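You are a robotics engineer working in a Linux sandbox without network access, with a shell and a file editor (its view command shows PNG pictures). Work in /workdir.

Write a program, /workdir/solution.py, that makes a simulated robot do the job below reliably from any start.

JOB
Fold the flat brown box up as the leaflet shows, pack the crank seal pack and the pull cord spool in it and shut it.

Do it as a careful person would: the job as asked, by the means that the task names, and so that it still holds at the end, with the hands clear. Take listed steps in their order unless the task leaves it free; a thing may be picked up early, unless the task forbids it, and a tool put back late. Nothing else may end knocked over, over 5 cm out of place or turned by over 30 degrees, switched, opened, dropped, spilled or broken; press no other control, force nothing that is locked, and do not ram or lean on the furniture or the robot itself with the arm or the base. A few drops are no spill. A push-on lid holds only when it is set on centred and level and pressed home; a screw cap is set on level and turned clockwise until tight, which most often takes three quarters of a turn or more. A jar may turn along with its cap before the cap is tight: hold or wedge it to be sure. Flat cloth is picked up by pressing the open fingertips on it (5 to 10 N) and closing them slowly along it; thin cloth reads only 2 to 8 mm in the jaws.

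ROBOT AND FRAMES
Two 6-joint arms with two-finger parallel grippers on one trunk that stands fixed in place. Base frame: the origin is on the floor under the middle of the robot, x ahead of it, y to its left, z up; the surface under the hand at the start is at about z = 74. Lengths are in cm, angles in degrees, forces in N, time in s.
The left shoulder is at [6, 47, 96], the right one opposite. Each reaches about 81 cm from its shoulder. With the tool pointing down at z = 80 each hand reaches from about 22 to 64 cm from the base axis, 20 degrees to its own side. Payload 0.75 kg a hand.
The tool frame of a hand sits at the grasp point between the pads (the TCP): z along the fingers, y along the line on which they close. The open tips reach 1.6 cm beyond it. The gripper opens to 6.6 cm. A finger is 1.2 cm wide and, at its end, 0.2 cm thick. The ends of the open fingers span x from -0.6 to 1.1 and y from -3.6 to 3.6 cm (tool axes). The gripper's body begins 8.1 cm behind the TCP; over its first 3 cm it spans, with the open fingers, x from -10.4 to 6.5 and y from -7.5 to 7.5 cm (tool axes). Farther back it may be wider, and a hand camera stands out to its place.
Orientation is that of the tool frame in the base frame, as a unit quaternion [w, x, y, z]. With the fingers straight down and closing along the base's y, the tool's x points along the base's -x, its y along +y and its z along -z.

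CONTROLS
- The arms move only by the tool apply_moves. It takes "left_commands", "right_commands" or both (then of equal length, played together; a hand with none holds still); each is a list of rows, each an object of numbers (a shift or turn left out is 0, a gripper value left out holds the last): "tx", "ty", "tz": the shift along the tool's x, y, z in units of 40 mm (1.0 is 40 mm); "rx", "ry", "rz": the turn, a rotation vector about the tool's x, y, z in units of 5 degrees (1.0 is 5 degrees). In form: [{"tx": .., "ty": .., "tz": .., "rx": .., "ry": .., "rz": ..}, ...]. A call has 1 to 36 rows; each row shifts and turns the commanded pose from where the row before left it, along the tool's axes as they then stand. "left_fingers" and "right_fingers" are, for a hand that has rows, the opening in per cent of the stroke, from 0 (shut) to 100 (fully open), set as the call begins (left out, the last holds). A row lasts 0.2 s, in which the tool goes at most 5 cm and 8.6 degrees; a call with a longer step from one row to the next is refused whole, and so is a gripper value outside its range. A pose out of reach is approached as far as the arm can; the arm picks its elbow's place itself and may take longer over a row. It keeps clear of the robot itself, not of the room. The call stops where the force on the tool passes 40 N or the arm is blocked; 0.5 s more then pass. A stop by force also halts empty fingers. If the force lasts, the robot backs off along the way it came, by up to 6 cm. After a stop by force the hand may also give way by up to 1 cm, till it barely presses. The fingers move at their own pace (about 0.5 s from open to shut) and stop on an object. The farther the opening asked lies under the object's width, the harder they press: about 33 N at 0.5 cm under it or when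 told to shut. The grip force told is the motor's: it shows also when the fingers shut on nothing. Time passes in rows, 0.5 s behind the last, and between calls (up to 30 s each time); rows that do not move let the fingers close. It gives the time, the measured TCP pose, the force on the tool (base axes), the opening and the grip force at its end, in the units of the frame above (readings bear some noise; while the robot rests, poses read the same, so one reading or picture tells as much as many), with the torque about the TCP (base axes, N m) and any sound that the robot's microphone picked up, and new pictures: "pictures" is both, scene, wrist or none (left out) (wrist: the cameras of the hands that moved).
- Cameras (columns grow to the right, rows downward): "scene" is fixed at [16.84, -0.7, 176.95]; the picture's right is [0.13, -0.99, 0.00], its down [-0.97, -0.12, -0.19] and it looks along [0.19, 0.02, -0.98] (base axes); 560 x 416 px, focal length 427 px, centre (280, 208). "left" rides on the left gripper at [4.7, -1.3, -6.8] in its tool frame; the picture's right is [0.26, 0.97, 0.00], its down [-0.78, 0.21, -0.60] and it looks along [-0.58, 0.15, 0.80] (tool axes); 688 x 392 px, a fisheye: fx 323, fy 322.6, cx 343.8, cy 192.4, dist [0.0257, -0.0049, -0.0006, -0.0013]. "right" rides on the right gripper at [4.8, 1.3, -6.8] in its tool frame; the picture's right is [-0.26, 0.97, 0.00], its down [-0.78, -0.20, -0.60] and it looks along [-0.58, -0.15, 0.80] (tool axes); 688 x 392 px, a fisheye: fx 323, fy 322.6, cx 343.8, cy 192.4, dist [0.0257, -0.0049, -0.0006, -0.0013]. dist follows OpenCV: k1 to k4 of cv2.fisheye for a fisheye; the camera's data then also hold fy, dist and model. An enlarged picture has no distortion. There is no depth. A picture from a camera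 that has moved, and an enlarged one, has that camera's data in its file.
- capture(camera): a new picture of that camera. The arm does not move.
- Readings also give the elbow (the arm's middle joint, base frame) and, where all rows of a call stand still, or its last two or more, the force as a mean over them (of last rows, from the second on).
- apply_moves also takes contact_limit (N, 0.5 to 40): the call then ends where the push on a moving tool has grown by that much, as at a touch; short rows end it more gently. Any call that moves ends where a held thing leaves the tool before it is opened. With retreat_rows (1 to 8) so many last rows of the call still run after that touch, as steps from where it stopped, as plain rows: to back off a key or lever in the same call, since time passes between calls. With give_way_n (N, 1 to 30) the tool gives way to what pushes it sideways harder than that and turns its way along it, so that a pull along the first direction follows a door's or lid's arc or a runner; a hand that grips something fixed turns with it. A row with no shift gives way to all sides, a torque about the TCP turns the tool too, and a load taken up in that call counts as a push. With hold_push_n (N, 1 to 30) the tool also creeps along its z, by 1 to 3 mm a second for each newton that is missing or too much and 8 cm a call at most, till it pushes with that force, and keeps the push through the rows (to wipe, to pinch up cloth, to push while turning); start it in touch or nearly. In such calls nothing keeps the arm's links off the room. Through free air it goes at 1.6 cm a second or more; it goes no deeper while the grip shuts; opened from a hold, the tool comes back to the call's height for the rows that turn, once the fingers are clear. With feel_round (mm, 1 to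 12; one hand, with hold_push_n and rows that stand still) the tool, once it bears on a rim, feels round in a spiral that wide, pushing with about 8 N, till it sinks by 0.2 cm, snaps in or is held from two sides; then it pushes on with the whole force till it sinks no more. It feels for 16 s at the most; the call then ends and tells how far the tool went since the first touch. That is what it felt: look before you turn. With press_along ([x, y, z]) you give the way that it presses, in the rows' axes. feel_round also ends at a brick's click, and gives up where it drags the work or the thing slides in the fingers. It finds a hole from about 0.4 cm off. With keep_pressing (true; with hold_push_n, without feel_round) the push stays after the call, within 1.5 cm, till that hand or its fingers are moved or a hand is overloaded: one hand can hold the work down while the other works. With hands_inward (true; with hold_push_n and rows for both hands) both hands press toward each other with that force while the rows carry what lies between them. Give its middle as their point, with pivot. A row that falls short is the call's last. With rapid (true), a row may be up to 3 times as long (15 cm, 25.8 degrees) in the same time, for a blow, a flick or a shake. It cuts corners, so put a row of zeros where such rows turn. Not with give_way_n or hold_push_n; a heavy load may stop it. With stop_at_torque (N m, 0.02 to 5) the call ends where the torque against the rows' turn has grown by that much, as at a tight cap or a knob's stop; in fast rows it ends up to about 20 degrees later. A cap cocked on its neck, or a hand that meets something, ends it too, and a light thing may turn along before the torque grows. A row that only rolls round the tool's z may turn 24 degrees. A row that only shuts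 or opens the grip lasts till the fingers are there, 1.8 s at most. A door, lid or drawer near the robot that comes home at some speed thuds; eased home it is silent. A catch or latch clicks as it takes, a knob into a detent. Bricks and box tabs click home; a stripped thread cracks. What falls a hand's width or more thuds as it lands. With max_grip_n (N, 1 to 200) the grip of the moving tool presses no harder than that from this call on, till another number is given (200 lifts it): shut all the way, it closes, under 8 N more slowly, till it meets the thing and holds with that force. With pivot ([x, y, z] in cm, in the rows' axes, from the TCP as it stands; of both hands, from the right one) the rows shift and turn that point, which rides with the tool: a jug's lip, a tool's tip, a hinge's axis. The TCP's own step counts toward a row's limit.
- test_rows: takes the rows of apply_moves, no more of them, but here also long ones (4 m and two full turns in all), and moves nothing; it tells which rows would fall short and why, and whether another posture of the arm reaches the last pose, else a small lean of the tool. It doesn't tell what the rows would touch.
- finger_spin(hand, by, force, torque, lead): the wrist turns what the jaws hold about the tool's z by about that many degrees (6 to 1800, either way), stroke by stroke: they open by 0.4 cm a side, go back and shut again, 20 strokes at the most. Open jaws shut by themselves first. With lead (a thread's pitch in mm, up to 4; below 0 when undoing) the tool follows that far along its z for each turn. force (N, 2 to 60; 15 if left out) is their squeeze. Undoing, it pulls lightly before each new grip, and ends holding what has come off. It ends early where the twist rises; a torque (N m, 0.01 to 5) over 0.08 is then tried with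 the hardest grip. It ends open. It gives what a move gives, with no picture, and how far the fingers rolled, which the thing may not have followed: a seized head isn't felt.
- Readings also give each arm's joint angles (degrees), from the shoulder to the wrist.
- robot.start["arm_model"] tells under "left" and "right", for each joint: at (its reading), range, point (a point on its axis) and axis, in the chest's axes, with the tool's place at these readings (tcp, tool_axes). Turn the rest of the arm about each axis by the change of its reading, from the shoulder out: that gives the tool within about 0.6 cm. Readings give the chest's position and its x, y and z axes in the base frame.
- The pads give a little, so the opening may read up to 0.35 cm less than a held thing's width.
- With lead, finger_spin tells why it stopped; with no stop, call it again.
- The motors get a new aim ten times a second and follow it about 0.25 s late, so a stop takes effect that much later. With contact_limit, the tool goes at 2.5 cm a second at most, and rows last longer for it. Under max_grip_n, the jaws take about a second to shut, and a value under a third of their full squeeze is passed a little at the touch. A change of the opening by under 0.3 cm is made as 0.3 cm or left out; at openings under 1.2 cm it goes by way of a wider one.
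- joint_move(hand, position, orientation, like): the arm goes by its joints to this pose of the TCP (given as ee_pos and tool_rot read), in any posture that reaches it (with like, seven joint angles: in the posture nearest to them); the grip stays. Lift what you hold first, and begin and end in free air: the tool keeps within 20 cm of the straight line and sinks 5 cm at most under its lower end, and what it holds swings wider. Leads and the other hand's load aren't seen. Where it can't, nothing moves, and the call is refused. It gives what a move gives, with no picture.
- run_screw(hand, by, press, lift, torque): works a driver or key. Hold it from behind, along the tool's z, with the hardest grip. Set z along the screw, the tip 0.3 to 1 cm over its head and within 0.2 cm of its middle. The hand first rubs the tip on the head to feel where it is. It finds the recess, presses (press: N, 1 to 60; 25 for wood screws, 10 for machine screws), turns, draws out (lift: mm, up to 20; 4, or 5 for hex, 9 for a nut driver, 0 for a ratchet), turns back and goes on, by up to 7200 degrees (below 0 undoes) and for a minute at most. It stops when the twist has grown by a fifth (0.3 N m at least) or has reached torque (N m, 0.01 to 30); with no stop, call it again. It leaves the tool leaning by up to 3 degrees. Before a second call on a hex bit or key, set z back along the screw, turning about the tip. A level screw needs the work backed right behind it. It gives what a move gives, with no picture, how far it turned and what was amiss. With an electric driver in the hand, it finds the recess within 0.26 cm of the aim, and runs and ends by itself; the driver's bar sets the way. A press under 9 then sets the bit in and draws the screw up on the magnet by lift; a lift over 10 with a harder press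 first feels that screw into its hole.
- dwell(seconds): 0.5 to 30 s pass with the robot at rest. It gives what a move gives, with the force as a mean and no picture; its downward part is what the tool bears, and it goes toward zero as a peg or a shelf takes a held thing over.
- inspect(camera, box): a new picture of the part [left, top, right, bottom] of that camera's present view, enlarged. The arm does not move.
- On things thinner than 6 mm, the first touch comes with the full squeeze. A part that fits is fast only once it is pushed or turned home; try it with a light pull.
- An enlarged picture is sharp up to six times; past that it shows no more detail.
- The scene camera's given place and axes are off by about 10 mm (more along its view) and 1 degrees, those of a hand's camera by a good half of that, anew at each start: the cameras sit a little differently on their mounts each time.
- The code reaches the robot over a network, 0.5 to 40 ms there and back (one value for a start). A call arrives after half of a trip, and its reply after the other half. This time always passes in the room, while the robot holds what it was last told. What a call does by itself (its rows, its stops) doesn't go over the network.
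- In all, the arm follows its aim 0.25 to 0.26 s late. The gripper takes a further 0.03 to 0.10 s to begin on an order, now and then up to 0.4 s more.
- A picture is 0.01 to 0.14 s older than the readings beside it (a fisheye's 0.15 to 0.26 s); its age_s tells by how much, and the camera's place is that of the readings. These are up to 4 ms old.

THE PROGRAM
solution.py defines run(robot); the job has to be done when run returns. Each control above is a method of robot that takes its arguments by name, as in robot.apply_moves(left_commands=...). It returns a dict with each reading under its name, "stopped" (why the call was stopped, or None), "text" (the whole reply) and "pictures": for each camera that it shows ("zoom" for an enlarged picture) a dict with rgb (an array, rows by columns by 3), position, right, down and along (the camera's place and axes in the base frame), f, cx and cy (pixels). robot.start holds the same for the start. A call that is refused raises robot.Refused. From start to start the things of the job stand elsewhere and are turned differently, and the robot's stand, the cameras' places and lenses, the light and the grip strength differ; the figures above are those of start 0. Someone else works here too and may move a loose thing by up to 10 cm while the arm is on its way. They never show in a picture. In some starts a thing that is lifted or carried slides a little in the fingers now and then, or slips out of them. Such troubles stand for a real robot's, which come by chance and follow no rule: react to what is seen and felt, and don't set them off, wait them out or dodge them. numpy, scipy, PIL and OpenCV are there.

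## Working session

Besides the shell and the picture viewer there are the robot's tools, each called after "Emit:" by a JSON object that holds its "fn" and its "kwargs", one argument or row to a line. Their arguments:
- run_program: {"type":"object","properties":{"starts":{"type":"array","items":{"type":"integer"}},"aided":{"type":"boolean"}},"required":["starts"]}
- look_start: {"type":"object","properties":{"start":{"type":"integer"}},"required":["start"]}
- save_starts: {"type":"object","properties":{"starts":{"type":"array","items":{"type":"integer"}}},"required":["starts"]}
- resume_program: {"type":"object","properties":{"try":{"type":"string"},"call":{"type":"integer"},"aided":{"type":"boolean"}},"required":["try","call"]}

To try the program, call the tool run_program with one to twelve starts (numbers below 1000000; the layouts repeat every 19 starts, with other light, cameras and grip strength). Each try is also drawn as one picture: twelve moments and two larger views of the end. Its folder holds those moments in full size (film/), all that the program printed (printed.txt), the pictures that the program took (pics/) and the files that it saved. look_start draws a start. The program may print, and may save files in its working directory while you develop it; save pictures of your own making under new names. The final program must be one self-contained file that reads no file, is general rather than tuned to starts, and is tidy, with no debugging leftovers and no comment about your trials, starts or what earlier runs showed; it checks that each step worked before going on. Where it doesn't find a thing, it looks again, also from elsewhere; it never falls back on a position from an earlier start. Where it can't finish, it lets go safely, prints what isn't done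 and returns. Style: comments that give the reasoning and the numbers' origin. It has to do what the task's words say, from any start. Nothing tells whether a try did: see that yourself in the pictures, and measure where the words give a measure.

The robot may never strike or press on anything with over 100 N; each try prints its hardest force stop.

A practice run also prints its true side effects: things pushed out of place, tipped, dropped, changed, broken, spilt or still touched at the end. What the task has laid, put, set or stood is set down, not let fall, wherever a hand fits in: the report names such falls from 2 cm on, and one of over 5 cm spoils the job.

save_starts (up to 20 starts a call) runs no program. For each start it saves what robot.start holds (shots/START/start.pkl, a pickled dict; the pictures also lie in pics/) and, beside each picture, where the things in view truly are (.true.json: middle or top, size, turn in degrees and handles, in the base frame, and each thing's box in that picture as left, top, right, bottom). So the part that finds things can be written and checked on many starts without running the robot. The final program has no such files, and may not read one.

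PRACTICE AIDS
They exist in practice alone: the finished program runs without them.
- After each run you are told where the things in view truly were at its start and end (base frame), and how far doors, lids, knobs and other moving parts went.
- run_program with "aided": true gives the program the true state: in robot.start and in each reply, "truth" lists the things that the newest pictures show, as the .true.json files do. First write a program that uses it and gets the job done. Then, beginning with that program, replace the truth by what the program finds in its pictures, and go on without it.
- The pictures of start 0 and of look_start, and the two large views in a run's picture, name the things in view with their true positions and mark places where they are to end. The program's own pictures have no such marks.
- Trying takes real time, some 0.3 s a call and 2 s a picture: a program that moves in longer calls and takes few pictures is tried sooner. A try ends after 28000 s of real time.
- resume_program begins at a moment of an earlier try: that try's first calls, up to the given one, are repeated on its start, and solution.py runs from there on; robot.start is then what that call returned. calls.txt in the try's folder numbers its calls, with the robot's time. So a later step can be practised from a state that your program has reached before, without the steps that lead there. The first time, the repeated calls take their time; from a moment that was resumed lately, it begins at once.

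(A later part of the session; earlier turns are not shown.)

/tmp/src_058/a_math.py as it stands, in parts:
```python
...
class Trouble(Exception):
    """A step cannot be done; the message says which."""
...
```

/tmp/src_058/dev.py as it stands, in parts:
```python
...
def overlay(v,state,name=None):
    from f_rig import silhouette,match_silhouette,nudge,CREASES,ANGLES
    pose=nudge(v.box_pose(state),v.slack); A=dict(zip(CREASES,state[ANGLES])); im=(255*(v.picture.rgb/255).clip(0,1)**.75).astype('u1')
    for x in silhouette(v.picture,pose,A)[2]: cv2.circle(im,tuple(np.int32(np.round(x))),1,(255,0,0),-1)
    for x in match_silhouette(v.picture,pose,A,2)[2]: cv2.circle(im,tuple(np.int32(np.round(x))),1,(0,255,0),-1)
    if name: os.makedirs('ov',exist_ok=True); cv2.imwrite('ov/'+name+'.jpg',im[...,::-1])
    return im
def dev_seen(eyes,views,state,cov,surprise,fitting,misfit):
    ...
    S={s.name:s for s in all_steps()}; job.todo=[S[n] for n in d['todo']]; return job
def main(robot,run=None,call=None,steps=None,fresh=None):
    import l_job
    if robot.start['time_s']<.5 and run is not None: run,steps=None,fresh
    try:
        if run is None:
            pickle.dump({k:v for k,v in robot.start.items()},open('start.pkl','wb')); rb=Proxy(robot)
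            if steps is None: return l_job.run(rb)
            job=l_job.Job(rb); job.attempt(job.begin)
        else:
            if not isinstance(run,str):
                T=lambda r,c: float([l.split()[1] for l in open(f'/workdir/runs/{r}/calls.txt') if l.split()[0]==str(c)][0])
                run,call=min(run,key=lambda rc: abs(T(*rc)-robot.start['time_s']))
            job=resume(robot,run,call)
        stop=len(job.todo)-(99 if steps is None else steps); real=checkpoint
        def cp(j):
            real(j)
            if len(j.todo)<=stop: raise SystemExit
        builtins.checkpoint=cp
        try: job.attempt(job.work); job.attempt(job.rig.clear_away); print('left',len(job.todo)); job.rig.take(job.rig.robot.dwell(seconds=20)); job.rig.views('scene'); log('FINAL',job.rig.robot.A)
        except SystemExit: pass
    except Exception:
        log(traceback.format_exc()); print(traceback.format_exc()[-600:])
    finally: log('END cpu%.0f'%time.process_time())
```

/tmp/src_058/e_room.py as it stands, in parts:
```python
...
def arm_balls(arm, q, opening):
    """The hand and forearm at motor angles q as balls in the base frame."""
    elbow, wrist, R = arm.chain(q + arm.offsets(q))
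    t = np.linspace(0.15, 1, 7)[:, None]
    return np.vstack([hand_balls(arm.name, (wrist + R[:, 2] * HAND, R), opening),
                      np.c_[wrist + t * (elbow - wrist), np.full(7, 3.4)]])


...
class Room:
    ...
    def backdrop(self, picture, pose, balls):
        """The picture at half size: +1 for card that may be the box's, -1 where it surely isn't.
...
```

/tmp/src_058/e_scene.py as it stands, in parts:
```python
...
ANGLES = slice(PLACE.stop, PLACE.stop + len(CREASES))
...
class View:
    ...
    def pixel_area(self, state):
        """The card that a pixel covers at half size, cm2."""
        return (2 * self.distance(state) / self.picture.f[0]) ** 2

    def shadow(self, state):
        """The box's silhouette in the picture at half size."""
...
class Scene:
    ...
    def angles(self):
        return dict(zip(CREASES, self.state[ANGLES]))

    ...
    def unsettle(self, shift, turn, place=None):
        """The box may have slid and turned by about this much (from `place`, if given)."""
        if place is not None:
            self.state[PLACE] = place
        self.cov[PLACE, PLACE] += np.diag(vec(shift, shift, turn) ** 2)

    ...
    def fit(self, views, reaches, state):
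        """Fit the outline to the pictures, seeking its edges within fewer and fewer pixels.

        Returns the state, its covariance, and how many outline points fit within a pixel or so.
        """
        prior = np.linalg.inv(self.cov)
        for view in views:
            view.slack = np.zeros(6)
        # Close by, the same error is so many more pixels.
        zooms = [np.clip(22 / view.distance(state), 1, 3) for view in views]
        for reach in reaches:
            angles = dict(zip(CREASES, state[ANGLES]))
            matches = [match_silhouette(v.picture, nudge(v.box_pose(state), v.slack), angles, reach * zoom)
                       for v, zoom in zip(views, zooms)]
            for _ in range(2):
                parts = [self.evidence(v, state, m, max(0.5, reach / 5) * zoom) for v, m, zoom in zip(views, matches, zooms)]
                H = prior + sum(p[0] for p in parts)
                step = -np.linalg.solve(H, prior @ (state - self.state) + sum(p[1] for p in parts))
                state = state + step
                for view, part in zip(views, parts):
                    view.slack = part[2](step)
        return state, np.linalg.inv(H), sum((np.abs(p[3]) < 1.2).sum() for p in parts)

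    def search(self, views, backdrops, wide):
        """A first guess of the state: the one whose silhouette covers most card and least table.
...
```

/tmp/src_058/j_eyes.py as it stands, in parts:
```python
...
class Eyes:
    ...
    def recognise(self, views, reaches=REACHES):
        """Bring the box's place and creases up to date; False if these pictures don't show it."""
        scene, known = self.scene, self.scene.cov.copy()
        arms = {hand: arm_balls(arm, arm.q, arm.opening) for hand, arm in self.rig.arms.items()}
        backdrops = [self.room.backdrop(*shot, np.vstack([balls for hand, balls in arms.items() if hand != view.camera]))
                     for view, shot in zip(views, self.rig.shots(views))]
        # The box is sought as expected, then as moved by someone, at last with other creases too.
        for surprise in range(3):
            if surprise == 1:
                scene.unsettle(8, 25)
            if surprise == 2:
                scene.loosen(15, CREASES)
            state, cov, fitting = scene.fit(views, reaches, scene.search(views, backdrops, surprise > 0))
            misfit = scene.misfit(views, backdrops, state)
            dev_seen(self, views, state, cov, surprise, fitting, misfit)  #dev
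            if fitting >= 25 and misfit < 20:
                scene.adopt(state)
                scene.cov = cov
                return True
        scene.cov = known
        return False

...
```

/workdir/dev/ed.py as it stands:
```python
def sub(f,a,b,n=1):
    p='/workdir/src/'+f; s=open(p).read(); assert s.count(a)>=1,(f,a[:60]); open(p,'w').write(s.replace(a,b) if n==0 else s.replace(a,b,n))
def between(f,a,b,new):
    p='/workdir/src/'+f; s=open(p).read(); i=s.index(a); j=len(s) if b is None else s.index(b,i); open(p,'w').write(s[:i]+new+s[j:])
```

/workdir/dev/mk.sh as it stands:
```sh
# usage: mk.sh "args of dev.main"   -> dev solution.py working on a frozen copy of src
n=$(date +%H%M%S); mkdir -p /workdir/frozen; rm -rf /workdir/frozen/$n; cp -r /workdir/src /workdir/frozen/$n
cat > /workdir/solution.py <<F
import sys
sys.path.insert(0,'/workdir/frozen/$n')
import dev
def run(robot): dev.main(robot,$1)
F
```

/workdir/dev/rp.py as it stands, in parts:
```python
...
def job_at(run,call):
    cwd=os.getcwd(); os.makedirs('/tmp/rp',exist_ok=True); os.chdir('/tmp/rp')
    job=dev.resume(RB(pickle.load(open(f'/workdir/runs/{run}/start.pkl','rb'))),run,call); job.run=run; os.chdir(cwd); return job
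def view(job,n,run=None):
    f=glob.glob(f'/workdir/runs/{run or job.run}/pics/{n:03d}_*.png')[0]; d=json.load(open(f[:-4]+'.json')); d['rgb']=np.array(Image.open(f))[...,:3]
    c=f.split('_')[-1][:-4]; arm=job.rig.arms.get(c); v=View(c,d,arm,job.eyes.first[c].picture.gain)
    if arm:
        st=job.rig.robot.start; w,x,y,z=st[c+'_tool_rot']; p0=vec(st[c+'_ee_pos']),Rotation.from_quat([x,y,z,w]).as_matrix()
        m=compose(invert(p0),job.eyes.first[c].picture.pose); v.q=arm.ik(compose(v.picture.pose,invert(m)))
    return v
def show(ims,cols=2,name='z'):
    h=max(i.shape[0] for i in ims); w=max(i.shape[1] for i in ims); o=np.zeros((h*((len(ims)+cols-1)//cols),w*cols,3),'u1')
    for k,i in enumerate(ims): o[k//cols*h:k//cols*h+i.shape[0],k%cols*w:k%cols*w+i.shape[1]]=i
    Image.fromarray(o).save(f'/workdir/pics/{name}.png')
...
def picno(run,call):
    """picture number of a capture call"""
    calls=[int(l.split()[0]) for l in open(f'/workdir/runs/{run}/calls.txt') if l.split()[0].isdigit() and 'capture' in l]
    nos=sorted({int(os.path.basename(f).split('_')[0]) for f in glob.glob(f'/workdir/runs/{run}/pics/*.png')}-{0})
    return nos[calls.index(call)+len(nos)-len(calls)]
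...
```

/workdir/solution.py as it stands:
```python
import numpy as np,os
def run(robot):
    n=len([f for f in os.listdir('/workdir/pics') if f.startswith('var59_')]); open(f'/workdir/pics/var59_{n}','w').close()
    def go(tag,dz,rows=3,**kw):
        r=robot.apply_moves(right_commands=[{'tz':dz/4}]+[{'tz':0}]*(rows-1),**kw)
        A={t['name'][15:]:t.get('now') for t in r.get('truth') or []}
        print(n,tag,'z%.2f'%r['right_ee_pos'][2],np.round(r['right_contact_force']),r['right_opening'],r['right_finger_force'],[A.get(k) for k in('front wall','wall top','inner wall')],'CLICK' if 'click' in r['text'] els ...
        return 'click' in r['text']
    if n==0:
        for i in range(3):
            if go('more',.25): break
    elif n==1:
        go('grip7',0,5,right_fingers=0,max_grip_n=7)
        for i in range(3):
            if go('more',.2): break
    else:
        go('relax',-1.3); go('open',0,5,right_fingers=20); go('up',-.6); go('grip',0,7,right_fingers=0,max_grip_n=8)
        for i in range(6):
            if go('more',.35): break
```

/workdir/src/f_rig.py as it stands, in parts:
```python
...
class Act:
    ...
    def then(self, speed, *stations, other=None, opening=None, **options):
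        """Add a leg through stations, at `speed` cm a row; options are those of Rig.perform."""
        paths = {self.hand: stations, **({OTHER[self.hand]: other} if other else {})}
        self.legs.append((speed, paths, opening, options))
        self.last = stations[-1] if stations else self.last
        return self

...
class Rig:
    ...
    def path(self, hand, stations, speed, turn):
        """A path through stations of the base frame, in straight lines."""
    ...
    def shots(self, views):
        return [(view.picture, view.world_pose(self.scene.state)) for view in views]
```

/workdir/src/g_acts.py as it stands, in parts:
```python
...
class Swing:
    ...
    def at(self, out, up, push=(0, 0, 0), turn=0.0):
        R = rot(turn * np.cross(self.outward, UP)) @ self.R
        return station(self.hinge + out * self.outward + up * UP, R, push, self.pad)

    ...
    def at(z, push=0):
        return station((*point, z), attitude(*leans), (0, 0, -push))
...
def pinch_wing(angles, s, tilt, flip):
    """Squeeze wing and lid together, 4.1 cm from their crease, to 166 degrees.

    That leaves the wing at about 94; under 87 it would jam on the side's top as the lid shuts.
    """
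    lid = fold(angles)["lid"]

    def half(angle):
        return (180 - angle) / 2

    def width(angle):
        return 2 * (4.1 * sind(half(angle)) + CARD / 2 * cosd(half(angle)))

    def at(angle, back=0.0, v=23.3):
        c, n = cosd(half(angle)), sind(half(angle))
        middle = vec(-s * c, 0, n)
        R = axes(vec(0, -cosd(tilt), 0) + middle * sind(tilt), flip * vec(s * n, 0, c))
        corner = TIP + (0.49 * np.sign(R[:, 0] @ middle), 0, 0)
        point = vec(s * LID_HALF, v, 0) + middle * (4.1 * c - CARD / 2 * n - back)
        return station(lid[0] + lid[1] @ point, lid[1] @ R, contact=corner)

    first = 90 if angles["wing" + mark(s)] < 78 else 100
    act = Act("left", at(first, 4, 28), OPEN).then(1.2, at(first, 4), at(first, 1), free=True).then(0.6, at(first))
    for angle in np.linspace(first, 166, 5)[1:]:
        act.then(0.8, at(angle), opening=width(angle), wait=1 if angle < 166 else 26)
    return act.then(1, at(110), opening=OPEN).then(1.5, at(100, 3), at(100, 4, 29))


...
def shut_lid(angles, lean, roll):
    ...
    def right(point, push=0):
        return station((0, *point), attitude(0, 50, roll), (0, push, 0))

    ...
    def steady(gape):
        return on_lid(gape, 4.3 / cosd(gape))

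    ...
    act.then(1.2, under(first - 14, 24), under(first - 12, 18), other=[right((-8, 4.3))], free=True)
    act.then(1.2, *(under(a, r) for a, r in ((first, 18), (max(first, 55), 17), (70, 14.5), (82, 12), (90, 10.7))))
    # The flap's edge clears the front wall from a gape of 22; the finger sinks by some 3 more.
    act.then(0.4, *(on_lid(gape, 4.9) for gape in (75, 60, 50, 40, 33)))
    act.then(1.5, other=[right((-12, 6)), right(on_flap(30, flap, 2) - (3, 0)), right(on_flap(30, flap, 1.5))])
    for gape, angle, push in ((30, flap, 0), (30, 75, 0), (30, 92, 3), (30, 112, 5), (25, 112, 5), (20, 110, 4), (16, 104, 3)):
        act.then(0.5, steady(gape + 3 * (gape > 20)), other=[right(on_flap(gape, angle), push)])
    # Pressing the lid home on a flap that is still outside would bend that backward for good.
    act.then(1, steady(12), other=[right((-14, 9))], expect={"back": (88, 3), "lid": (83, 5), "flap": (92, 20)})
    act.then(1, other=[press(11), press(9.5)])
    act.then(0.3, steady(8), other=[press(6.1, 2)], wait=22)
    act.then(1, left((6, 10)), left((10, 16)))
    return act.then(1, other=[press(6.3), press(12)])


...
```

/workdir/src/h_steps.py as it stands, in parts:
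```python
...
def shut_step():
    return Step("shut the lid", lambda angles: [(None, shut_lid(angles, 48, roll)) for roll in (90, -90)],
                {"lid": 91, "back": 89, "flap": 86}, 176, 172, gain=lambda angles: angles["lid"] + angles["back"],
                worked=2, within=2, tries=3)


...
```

View /workdir/pics/z.png

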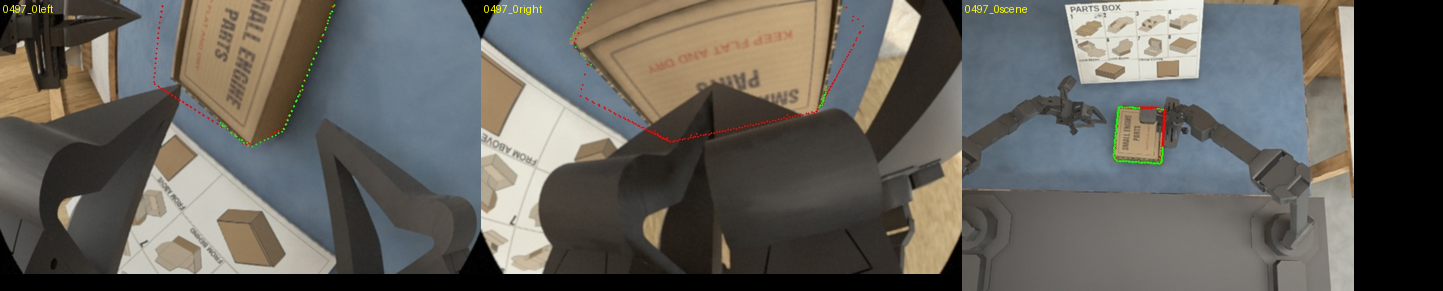

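```bash
cd /workdir && python3 - <<'E'
import sys; sys.path.insert(0,'dev')
from ed import *
sub('g_acts.py','return act.then(1, at(110), opening=OPEN).then(1.5, at(100, 3), at(100, 4, 29))','return act.then(1, at(105, 1.2), opening=OPEN).then(1.5, at(100, 3), at(100, 4, 29))')
sub('g_acts.py','''    act.then(1, steady(12), other=[right((-14, 9))], expect={"back": (88, 3), "lid": (83, 5), "flap": (92, 20)})''',
'''    act.then(1, steady(12), other=[right((-14, 9))],
             expect={"back": (88, 3), "lid": (83, 5), "flap": (92, 20), "back ear+": (89.5, 0.3), "back ear-": (89.5, 0.3)})''')
sub('j_eyes.py','''            state, cov, fitting = scene.fit(views, reaches, scene.search(views, backdrops, surprise > 0))
            misfit = scene.misfit(views, backdrops, state)
''','''            guess, fits = scene.search(views, backdrops, surprise > 0), []
            # A fit that matches the silhouette worse than the guess did has locked on to wrong
            # edges; then these are sought only close to the guess.
            for within in (reaches, reaches[-2:]):
                state, cov, fitting = scene.fit(views, within, guess)
                fits.append((scene.misfit(views, backdrops, state), state, cov, fitting))
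                if fits[0][0] < scene.misfit(views, backdrops, guess) + 1.5:
                    break
            misfit, state, cov, fitting = min(fits, key=lambda fit: fit[0])
''')
E
cat > /tmp/t1.py <<'E'
import sys; sys.path.insert(0,'/workdir/dev')
from rp import *
import builtins
for run,n,pl in (('058_start11',497,(38.2,-1.29,-2.33)),('058_start2',545,(37.41,.66,-3.25)),('058_start1',558,(38.9,-2.76,-.39))):
    call=max(int(f.split('/')[-1][:-4]) for f in glob.glob(f'/workdir/runs/{run}/cp/*.pkl'))
    job=job_at(run,call); S=job.scene; os.chdir('/tmp/rp')
    V=[view(job,picno(run,c)) for c in (n-2,n-1,n)]
    for v in V:
        if v.arm: v.arm.q=v.q; v.arm.opening=6.6 if v.camera=='left' else 0
    S.state[PLACE]=pl; S.unsettle(.7,1.8)
    for c,a,s in (('lid',91,28),('back',89,22),('flap',86,12),('back ear+',89.5,.8),('back ear-',89.5,.8)): S.expect(c,a,s)
    job.eyes.recognise(V); print({k:round(S.angles[k],1) for k in('lid','back','flap')})
E
python3 /tmp/t1.py 2>&1 | cut -c1-220
```

```text
{'lid': np.float64(87.2), 'back': np.float64(86.0), 'flap': np.float64(79.8)}
{'lid': np.float64(84.7), 'back': np.float64(88.1), 'flap': np.float64(80.1)}
{'lid': np.float64(87.7), 'back': np.float64(87.2), 'flap': np.float64(86.5)}
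```

```bash
cd /workdir && cat >> /tmp/t1.py <<'E'
    if run.endswith('start2'):
        ims=[dev.overlay(v,S.state) for v in V[1:]]
        st=S.state.copy(); st[INDEX['lid']]=94
        ims+=[dev.overlay(v,st) for v in V[1:]]; show(ims)
E
python3 /tmp/t1.py >/dev/null 2>&1; tail -3 /tmp/rp/log.txt | cut -c1-200
```

```text
SEEN #467 S+L+R s0 fit332 mis1.4 [38.3  -1.38 -2.35] d[  3.3   -2.48 -32.35] front 90.3~0.1(-0.0) top 80.6~0.5(-0.0) inner 98.5~0.5(-0.0) back 86.0~0.5(-0.0) lid 87.2~0.6(-0.0) flap 79.8~1.2(56.8) sid
SEEN #515 S+L+R s0 fit343 mis2.7 [37.51  0.65 -3.13] d[ -6.59 -24.95 -24.13] front 89.6~0.2(-0.0) top 80.8~0.5(-0.0) inner 98.5~0.5(-0.0) back 88.1~0.4(-0.0) lid 84.7~0.5(0.0) flap 80.1~1.4(57.8) side
SEEN #528 S+L+R s0 fit340 mis0.0 [38.84 -2.86 -0.68] d[  6.84 -14.36  -2.68] front 89.5~0.2(-0.0) top 80.8~0.5(-0.0) inner 98.5~0.5(-0.0) back 87.2~0.5(-0.0) lid 87.7~0.5(0.0) flap 86.5~11.6(58.6) sid
```

View /workdir/pics/z.png

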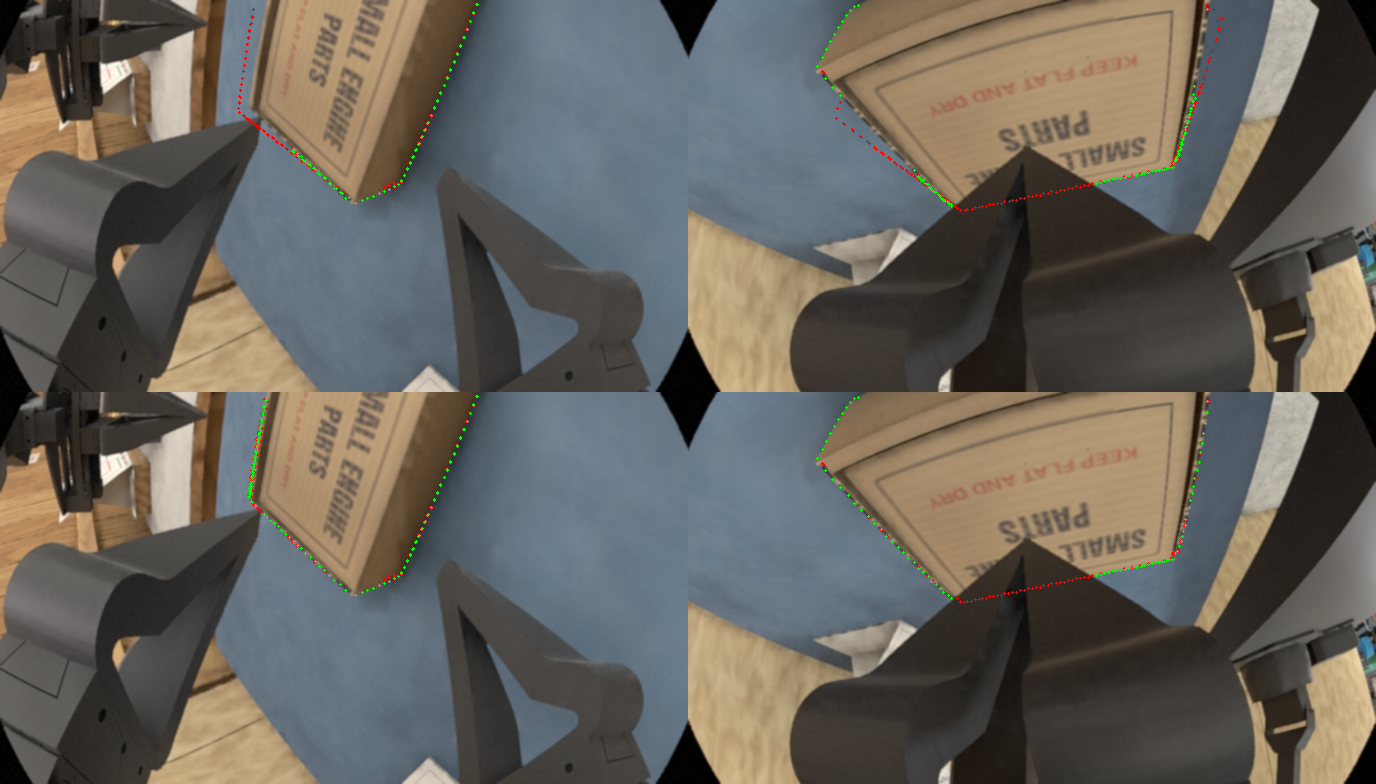

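```bash
cd /workdir && cat > /tmp/t1.py <<'E'
import sys; sys.path.insert(0,'/workdir/dev')
from rp import *
import builtins
for run,n,pl in (('058_start11',497,(38.2,-1.29,-2.33)),('058_start2',545,(37.41,.66,-3.25)),('058_start1',558,(38.9,-2.76,-.39))):
    call=max(int(f.split('/')[-1][:-4]) for f in glob.glob(f'/workdir/runs/{run}/cp/*.pkl'))
    job=job_at(run,call); S=job.scene; os.chdir('/tmp/rp')
    V=[view(job,picno(run,c)) for c in (n-2,n-1,n)]
    for v in V:
        if v.arm: v.arm.q=v.q; v.arm.opening=6.6 if v.camera=='left' else 0
    S.state[PLACE]=pl; S.unsettle(.7,1.8)
    for c,a,s in (('lid',91,28),('back',89,22),('flap',86,12),('back ear+',89.5,.8),('back ear-',89.5,.8)): S.expect(c,a,s)
    arms={h:arm_balls(a,a.q,a.opening) for h,a in job.rig.arms.items()}
    B=[job.room.backdrop(*shot,np.vstack([b for h,b in arms.items() if h!=v.camera])) for v,shot in zip(V,job.rig.shots(V))]
    g=S.search(V,B,False); f=lambda s:(s[PLACE],[round(s[INDEX[c]],1) for c in('back','lid','flap')],round(S.misfit(V,B,s),1))
    print('guess',*f(g))
    for r in ((8,),(8,5),REACHES,(3,2)):
        st,cov,n=S.fit(V,r,g); print(r,*f(st),n)
    for lid in (82,85,88,91,94):
        s=g.copy(); s[INDEX['lid']]=lid; print(lid,[round(v.pixel_area(s)*b[v.shadow(s)>0].sum(),1) for v,b in zip(V,B)],end=' ')
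    print()
E
python3 /tmp/t1.py 2>&1 | sed 's/np.float64//g' | cut -c1-220; grep -n "def backdrop" -A22 src/e_room.py; grep -n "def match_silhouette" -B32 -A32 src/d_card.py
```

```text
guess [38.45 -1.29 -2.33] [(86.0), (94.0), (86.0)] 0.7
(8,) [38.29 -1.3  -2.29] [(86.1), (84.0), (84.3)] 6.0 325
(8, 5) [38.31 -1.38 -2.36] [(85.8), (86.3), (80.6)] 2.7 295
(8, 5, 3, 2) [38.3  -1.38 -2.35] [(86.0), (87.2), (79.8)] 1.4 332
(3, 2) [38.32 -1.36 -2.33] [(85.9), (69.6), (84.6)] 32.3 276
82 [(210.5), (137.6), (103.4)] 85 [(210.7), (143.1), (107.0)] 88 [(211.2), (148.8), (109.8)] 91 [(211.7), (152.0), (125.1)] 94 [(212.0), (152.0), (133.5)] 
guess [37.66  0.66 -2.75] [(89.0), (91.0), (86.0)] 0.0
(8,) [37.54  0.66 -3.09] [(88.3), (79.9), (86.0)] 10.6 322
(8, 5) [37.51  0.65 -3.16] [(88.3), (82.9), (84.5)] 5.4 300
(8, 5, 3, 2) [37.51  0.65 -3.13] [(88.1), (84.7), (80.1)] 2.7 343
(3, 2) [37.53  0.68 -3.16] [(88.4), (70.8), (83.4)] 25.0 284
82 [(180.2), (143.7), (116.9)] 85 [(180.4), (149.5), (120.1)] 88 [(180.9), (154.4), (136.9)] 91 [(182.2), (154.6), (146.1)] 94 [(182.5), (154.6), (148.9)] 
guess [38.9  -2.76 -0.39] [(89.0), (91.0), (86.0)] 0.0
(8,) [38.82 -2.73 -0.72] [(87.7), (84.8), (86.0)] 2.9 292
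(8, 5) [38.84 -2.84 -0.71] [(87.5), (86.8), (86.5)] 0.7 284
(8, 5, 3, 2) [38.84 -2.86 -0.68] [(87.2), (87.7), (86.5)] 0.0 340
(3, 2) [38.82 -2.84 -0.66] [(87.1), (85.2), (86.9)] 3.0 292
82 [(13.3), (139.3), (107.9)] 85 [(15.0), (144.0), (117.8)] 88 [(15.5), (148.5), (131.0)] 91 [(15.5), (148.5), (137.4)] 94 [(15.5), (148.5), (138.4)] 
80:    def backdrop(self, picture, pose, balls):
81-        """The picture at half size: +1 for card that may be the box's, -1 where it surely isn't.
82-
83-        Walls, floor and the leaflet's drawings are brown too, the arms (`balls`) mirror any
84-        colour, and the pack's print is as pale a blue as the table: all these count for nothing.
85-        """
86-        rows, columns = picture.light[::2, ::2].shape
87-        pixels = grid(2 * np.arange(rows), 2 * np.arange(columns))[:, ::-1]
88-        ground = picture.on_plane(pixels, TABLE, pose)
89-        over_table = outside_by(self.table, ground) < -1 if self.table else True
90-        on_board = np.zeros(len(ground), bool)
91-        if self.leaflet is not None:
92-            p, R = self.board()
93-            eye, end = (pose[0] - p) @ R, (ground - p) @ R
94-            met = eye + (end - eye) * (eye[2] / np.maximum(eye[2] - end[:, 2:], 1e-3))
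95-            on_board = (end[:, 2] < 0) & (np.abs(met[:, 0]) < LEAFLET_SIZE[0] / 2 + 2) & (met[:, 1] < LEAFLET_SIZE[1] + 2)
96-        card, table, white = (mask[::2, ::2].ravel() for mask in (picture.card, picture.table, picture.white))
97-        image = (np.float32(card & over_table & ~on_board) - (table | white & on_board)).reshape(rows, columns)
98-        # Closing gaps of up to 5 cm in the deep blue fills in the pack.
99-        span = np.ones([int(2.5 * picture.f[0] / max(pose[0][2] - TABLE, 15)) | 1] * 2, np.uint8)
100-        pack = cv2.morphologyEx(np.uint8(picture.deep_blue[::2, ::2]), cv2.MORPH_CLOSE, span)
101-        image[cv2.dilate(pack, np.ones((3, 3), np.uint8)) > 0] = 0
102-        balls = balls[(balls[:, :3] - pose[0]) @ pose[1][:, 2] > balls[:, 3] + 10]
103-        met = (t > 0) & inside(panel[3], at)
104-        if name == "bottom":
105-            met &= ~(inside(SLOTS[0], at) | inside(SLOTS[1], at))
106-        hits[met, i] = t[met]
107-    return hits
108-
109-
110-def silhouette(picture, pose, angles):
111-    """The box's outline as a camera should see it (pose: the camera in the box frame).
112-
113-    Returns its points (panel number, place on it), their pixels and their normals.
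114-    """
115-    shifts, turns = stacked(angles)
116-    R = turns[EDGE_PANEL]
117-    along = np.einsum("nij,nj->ni", R, EDGE_ALONG)
118-    face = R[:, :, 2]
119-    outward = np.cross(along, face)
120-    middle = shifts[EDGE_PANEL] + np.einsum("nij,nj->ni", R, EDGE_POINT)
121-    # Of the card's two faces, the one whose edge lies farther out makes the outline.
122-    beyond = np.cross(along, middle - pose[0])
123-    beyond *= np.sign((beyond * outward).sum(1))[:, None] / np.linalg.norm(beyond, axis=1)[:, None]
124-    height = np.sign((beyond * face).sum(1)) * CARD / 2
125-    points = middle + height[:, None] * face
126-    x, n = picture.across(points, along, beyond, pose)
127-    rows, columns = picture.light.shape
128-    shows = (np.isinf(card_hits(angles, pose[0], points + 0.2 * beyond)).all(1)
129-             & ((points - pose[0]) @ pose[1][:, 2] > 1)
130-             & (x > 3).all(1) & (x < (columns - 4, rows - 4)).all(1))
131-    local = EDGE_POINT + height[:, None] * (0, 0, 1)
132-    return EDGE_PANEL[shows], local[shows], x[shows], n[shows]
133-
134-
135:def match_silhouette(picture, pose, angles, reach):
136-    """Those points of the outline that show against the table, with the pixels where they do."""
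137-    panel, local, x, n = silhouette(picture, pose, angles)
138-    good, seen = picture.card_edges(x, n, reach)
139-    return panel[good], local[good], seen[good], n[good]
140-
141-
142-def subdivided(outline, step):
143-    a = vec(outline)
144-    return np.vstack([np.linspace(p, q, int(norm(q - p) / step) + 1, endpoint=False)
145-                      for p, q in zip(a, np.roll(a, -1, 0))])
146-
147-
148-def flat_points(points):
149-    return np.c_[points, np.zeros(len(points))]
150-
151-
152-# Outlines in short pieces, since a fisheye bends them; and points all over each panel.
153-RIMS = [flat_points(subdivided(panel[3], 3)) for panel in PANELS.values()]
154-RIM_ENDS = np.cumsum([len(rim) for rim in RIMS])[:-1]
155-SPOTS = grid(np.arange(-12.5, 13, 2.5), np.arange(-18.5, 33, 2.5))
156-COVERS = [np.vstack([rim, flat_points(SPOTS[inside(panel[3], SPOTS)])]) for rim, panel in zip(RIMS, PANELS.values())]
157-PANEL_PLANES = {name: outline_planes(panel[3]) for name, panel in PANELS.items()}
158-
159-
160-def folded(point_sets, angles):
161-    return [p + points @ R.T for points, (p, R) in zip(point_sets, fold(angles).values())]
162-
163-
164-def panel_middle(angles, name):
165-    return on_panel(angles, name, *np.mean(PANELS[name][3], 0))
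166-
167-
```

```bash
cd /workdir && python3 - <<'E'
import sys; sys.path.insert(0,'dev')
from ed import *
between('j_eyes.py','''            guess, fits = scene.search''','''            dev_seen(''','''            state, cov, fitting = scene.fit(views, reaches, scene.search(views, backdrops, surprise > 0))
            misfit = scene.misfit(views, backdrops, state)
''')
sub('e_scene.py','''                state = state + step
                for view''','''                # A panel that hardly shows would swing far out for the sake of a pixel at its crease.
                step[ANGLES] = np.clip(step[ANGLES], -1.2, 1.2)
                state = state + step
                for view''')
E
python3 /tmp/t1.py 2>&1 | sed 's/np.float64//g' | cut -c1-220 | grep -v "^82"
```

```text
guess [38.45 -1.29 -2.33] [(86.0), (94.0), (86.0)] 0.7
(8,) [38.29 -1.29 -2.3 ] [(86.2), (91.6), (83.6)] 0.8 323
(8, 5) [38.25 -1.3  -2.44] [(86.3), (90.5), (83.6)] 0.7 396
(8, 5, 3, 2) [38.22 -1.3  -2.49] [(85.7), (90.8), (80.7)] 0.6 415
(3, 2) [38.27 -1.28 -2.38] [(86.2), (91.0), (84.3)] 0.7 419
guess [37.66  0.66 -2.75] [(89.0), (91.0), (86.0)] 0.0
(8,) [37.54  0.66 -3.09] [(88.3), (88.6), (86.0)] 0.0 322
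(8, 5) [37.52  0.62 -3.3 ] [(88.2), (88.9), (84.4)] 0.0 423
(8, 5, 3, 2) [37.51  0.61 -3.33] [(88.2), (88.9), (80.5)] 0.0 456
(3, 2) [37.54  0.63 -3.31] [(88.4), (88.8), (83.6)] 0.0 455
guess [38.9  -2.76 -0.39] [(89.0), (91.0), (86.0)] 0.0
(8,) [38.82 -2.73 -0.72] [(87.8), (88.6), (86.0)] 0.0 292
(8, 5) [38.82 -2.79 -0.86] [(87.5), (89.2), (86.2)] 0.0 391
(8, 5, 3, 2) [38.8  -2.79 -0.85] [(87.1), (89.5), (82.2)] 0.0 409
(3, 2) [38.81 -2.78 -0.75] [(87.1), (89.1), (88.4)] 0.0 419
```

```bash
cd /workdir && python3 - <<'E'
import sys; sys.path.insert(0,'dev')
from ed import *
sub('h_steps.py','176, 172, gain=','175, 172, gain=')
sub('dev.py','''def main(robot,run=None,call=None,steps=None,fresh=None):
    import l_job
''','''def force_abort():
    import f_rig
    real=f_rig.Rig.move; done=[]
    def move(self,speed,stations,*a,**k):
        if speed==0.12 and not done: done.append(1); raise f_rig.Trouble('forced abort')
        return real(self,speed,stations,*a,**k)
    f_rig.Rig.move=move
def main(robot,run=None,call=None,steps=None,fresh=None,abort=()):
    import l_job
    if any(os.getcwd().endswith('start%d'%n) for n in abort): force_abort()
''')
E
cat dev/dry.py | head -40; (time timeout 560 python3 dev/dry.py 5 8 2>&1 | tail -8)
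```

```text
"""dry run: perfect arms, no pictures.  dry.py [-v] [-p seed] layouts..."""
import sys,builtins,os,pickle,traceback
sys.path[:0]=['/workdir/src','/workdir/dev']
import dev,lay,l_job
from l_job import *
L=pickle.load(open('/workdir/dev/layouts0.pkl','rb'))
L[14]['table']=outline_planes(vec((18,-40),(75,-40),(75,60),(18,60)))
args=sys.argv[1:]; V='-v' in args; args=[a for a in args if a!='-v']
class RB:
    class Refused(Exception): pass
    def __init__(s,i): s.start=lay.start(i); s.n=0; s.t=0; s.k={}
    def apply_moves(s,**k):
        s.n+=1; s.k=k; s.t+=.5+.2*len(k.get('left_commands') or k['right_commands']); return {'time_s':s.t,'text':'','stopped':None}
def take(self,reply):
    self.reply=reply
    for h,a in self.arms.items():
        a.q=a.goal.copy(); a.read_pose=a.fk(a.q)
        if h+'_fingers' in self.robot.k: a.opening=self.robot.k[h+'_fingers']*.066
Rig.take=take; Arm.learn_lag=lambda *a:None
real=Rig.perform
def perform(self,act,place,confirm=None):
    a=copy.copy(act); a.legs=[(s,p,o,{k:v for k,v in op.items() if k!='grip'}) for s,p,o,op in act.legs]; real(self,a,place,lambda e:None)
    if any(op.get('max_grip_n')==13 for *_,op in act.legs): self.clicks+=2
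Rig.perform=perform
def views(self,*c): self.robot.t+=.5; self.robot.pics+=len(c); return list(c)
RB.pics=0; Rig.views=views
def recognise(self,views,r=None):
    self.scene.cov=np.diag(np.minimum(np.diag(self.scene.cov),.01 if len(views)<2 or not '-m' in FL else 4)); return True
Eyes.recognise=recognise; Eyes.spot=lambda self,name,views: self.room.things[name]
FL=[a for a in args if a=='-m']; args=[a for a in args if a!='-m']
def tracer(rig,paths):
    n=len(next(iter(paths.values()))); w=[99,99,99]
    for i in range(0,n,2):
        B={h:arm_balls(a,paths[h][i][0] if h in paths else a.goal,a.opening) for h,a in rig.arms.items()}
        w[0]=min(w[0],ball_gaps(B['left'],B['right']).min())
        for h in paths:
            b=B[h]; w[1]=min(w[1],(rig.room.fixed_gaps(b[:,:3])-b[:,3]).min()); w[2]=min(w[2],(b[:,2]-b[:,3])[b[:,3]>0].min()-TABLE)
    if w[0]<.7 or w[1]<.1 or w[2]<.5: out.append('  TIGHT %s hands %.1f fixed %.1f table %.1f %s'%(job.todo[0].name if job.todo else '',*w,list(paths)))
builtins.trace=tracer
def log(*a):
  CARRY crank seal pack right 0 [ 34.2 -18.2 -53. ] [ 34. -31. -60.]
  SLIDE [ 28.1   8.7 -37. ] -> [42.5  8.   0. ] [42.5  8.   0. ] 29 ('left', array([0.09, 1.91, 1.95])) []
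  SLIDE [42.5  8.   0. ] -> [35.  16.   7.5] [35.  16.   7.5] 21 ('left', array([-8.59,  1.59,  6.5 ])) []
  SLIDE [35.  16.   7.5] -> [36.5  4.   0. ] [36.5  4.   0. ] 19 ('left', array([8.59, 2.41, 6.5 ])) []
  SLIDE [36.5  4.   0. ] -> [35.   0.  -7.5] [35.   0.  -7.5] 9 ('left', array([-8.59,  1.59,  6.5 ])) []
  CARRY crank seal pack right 0 [ 34. -31. 120.] [32.87  0.68 82.5 ]
  CARRY pull cord spool right -15 [ 47.6 -17.6 180. ] [ 38.89  -0.31 172.5 ]
   left 0 calls 389 t 735 pics 131 cpu 41
real	1m13.826s
user	1m10.968s
sys	0m3.002s
```

```bash
cd /workdir && sh dev/mk.sh "abort=(23,25)" && cat solution.py
```

```text
import sys
sys.path.insert(0,'/workdir/frozen/191718')
import dev
def run(robot): dev.main(robot,abort=(23,25))
```

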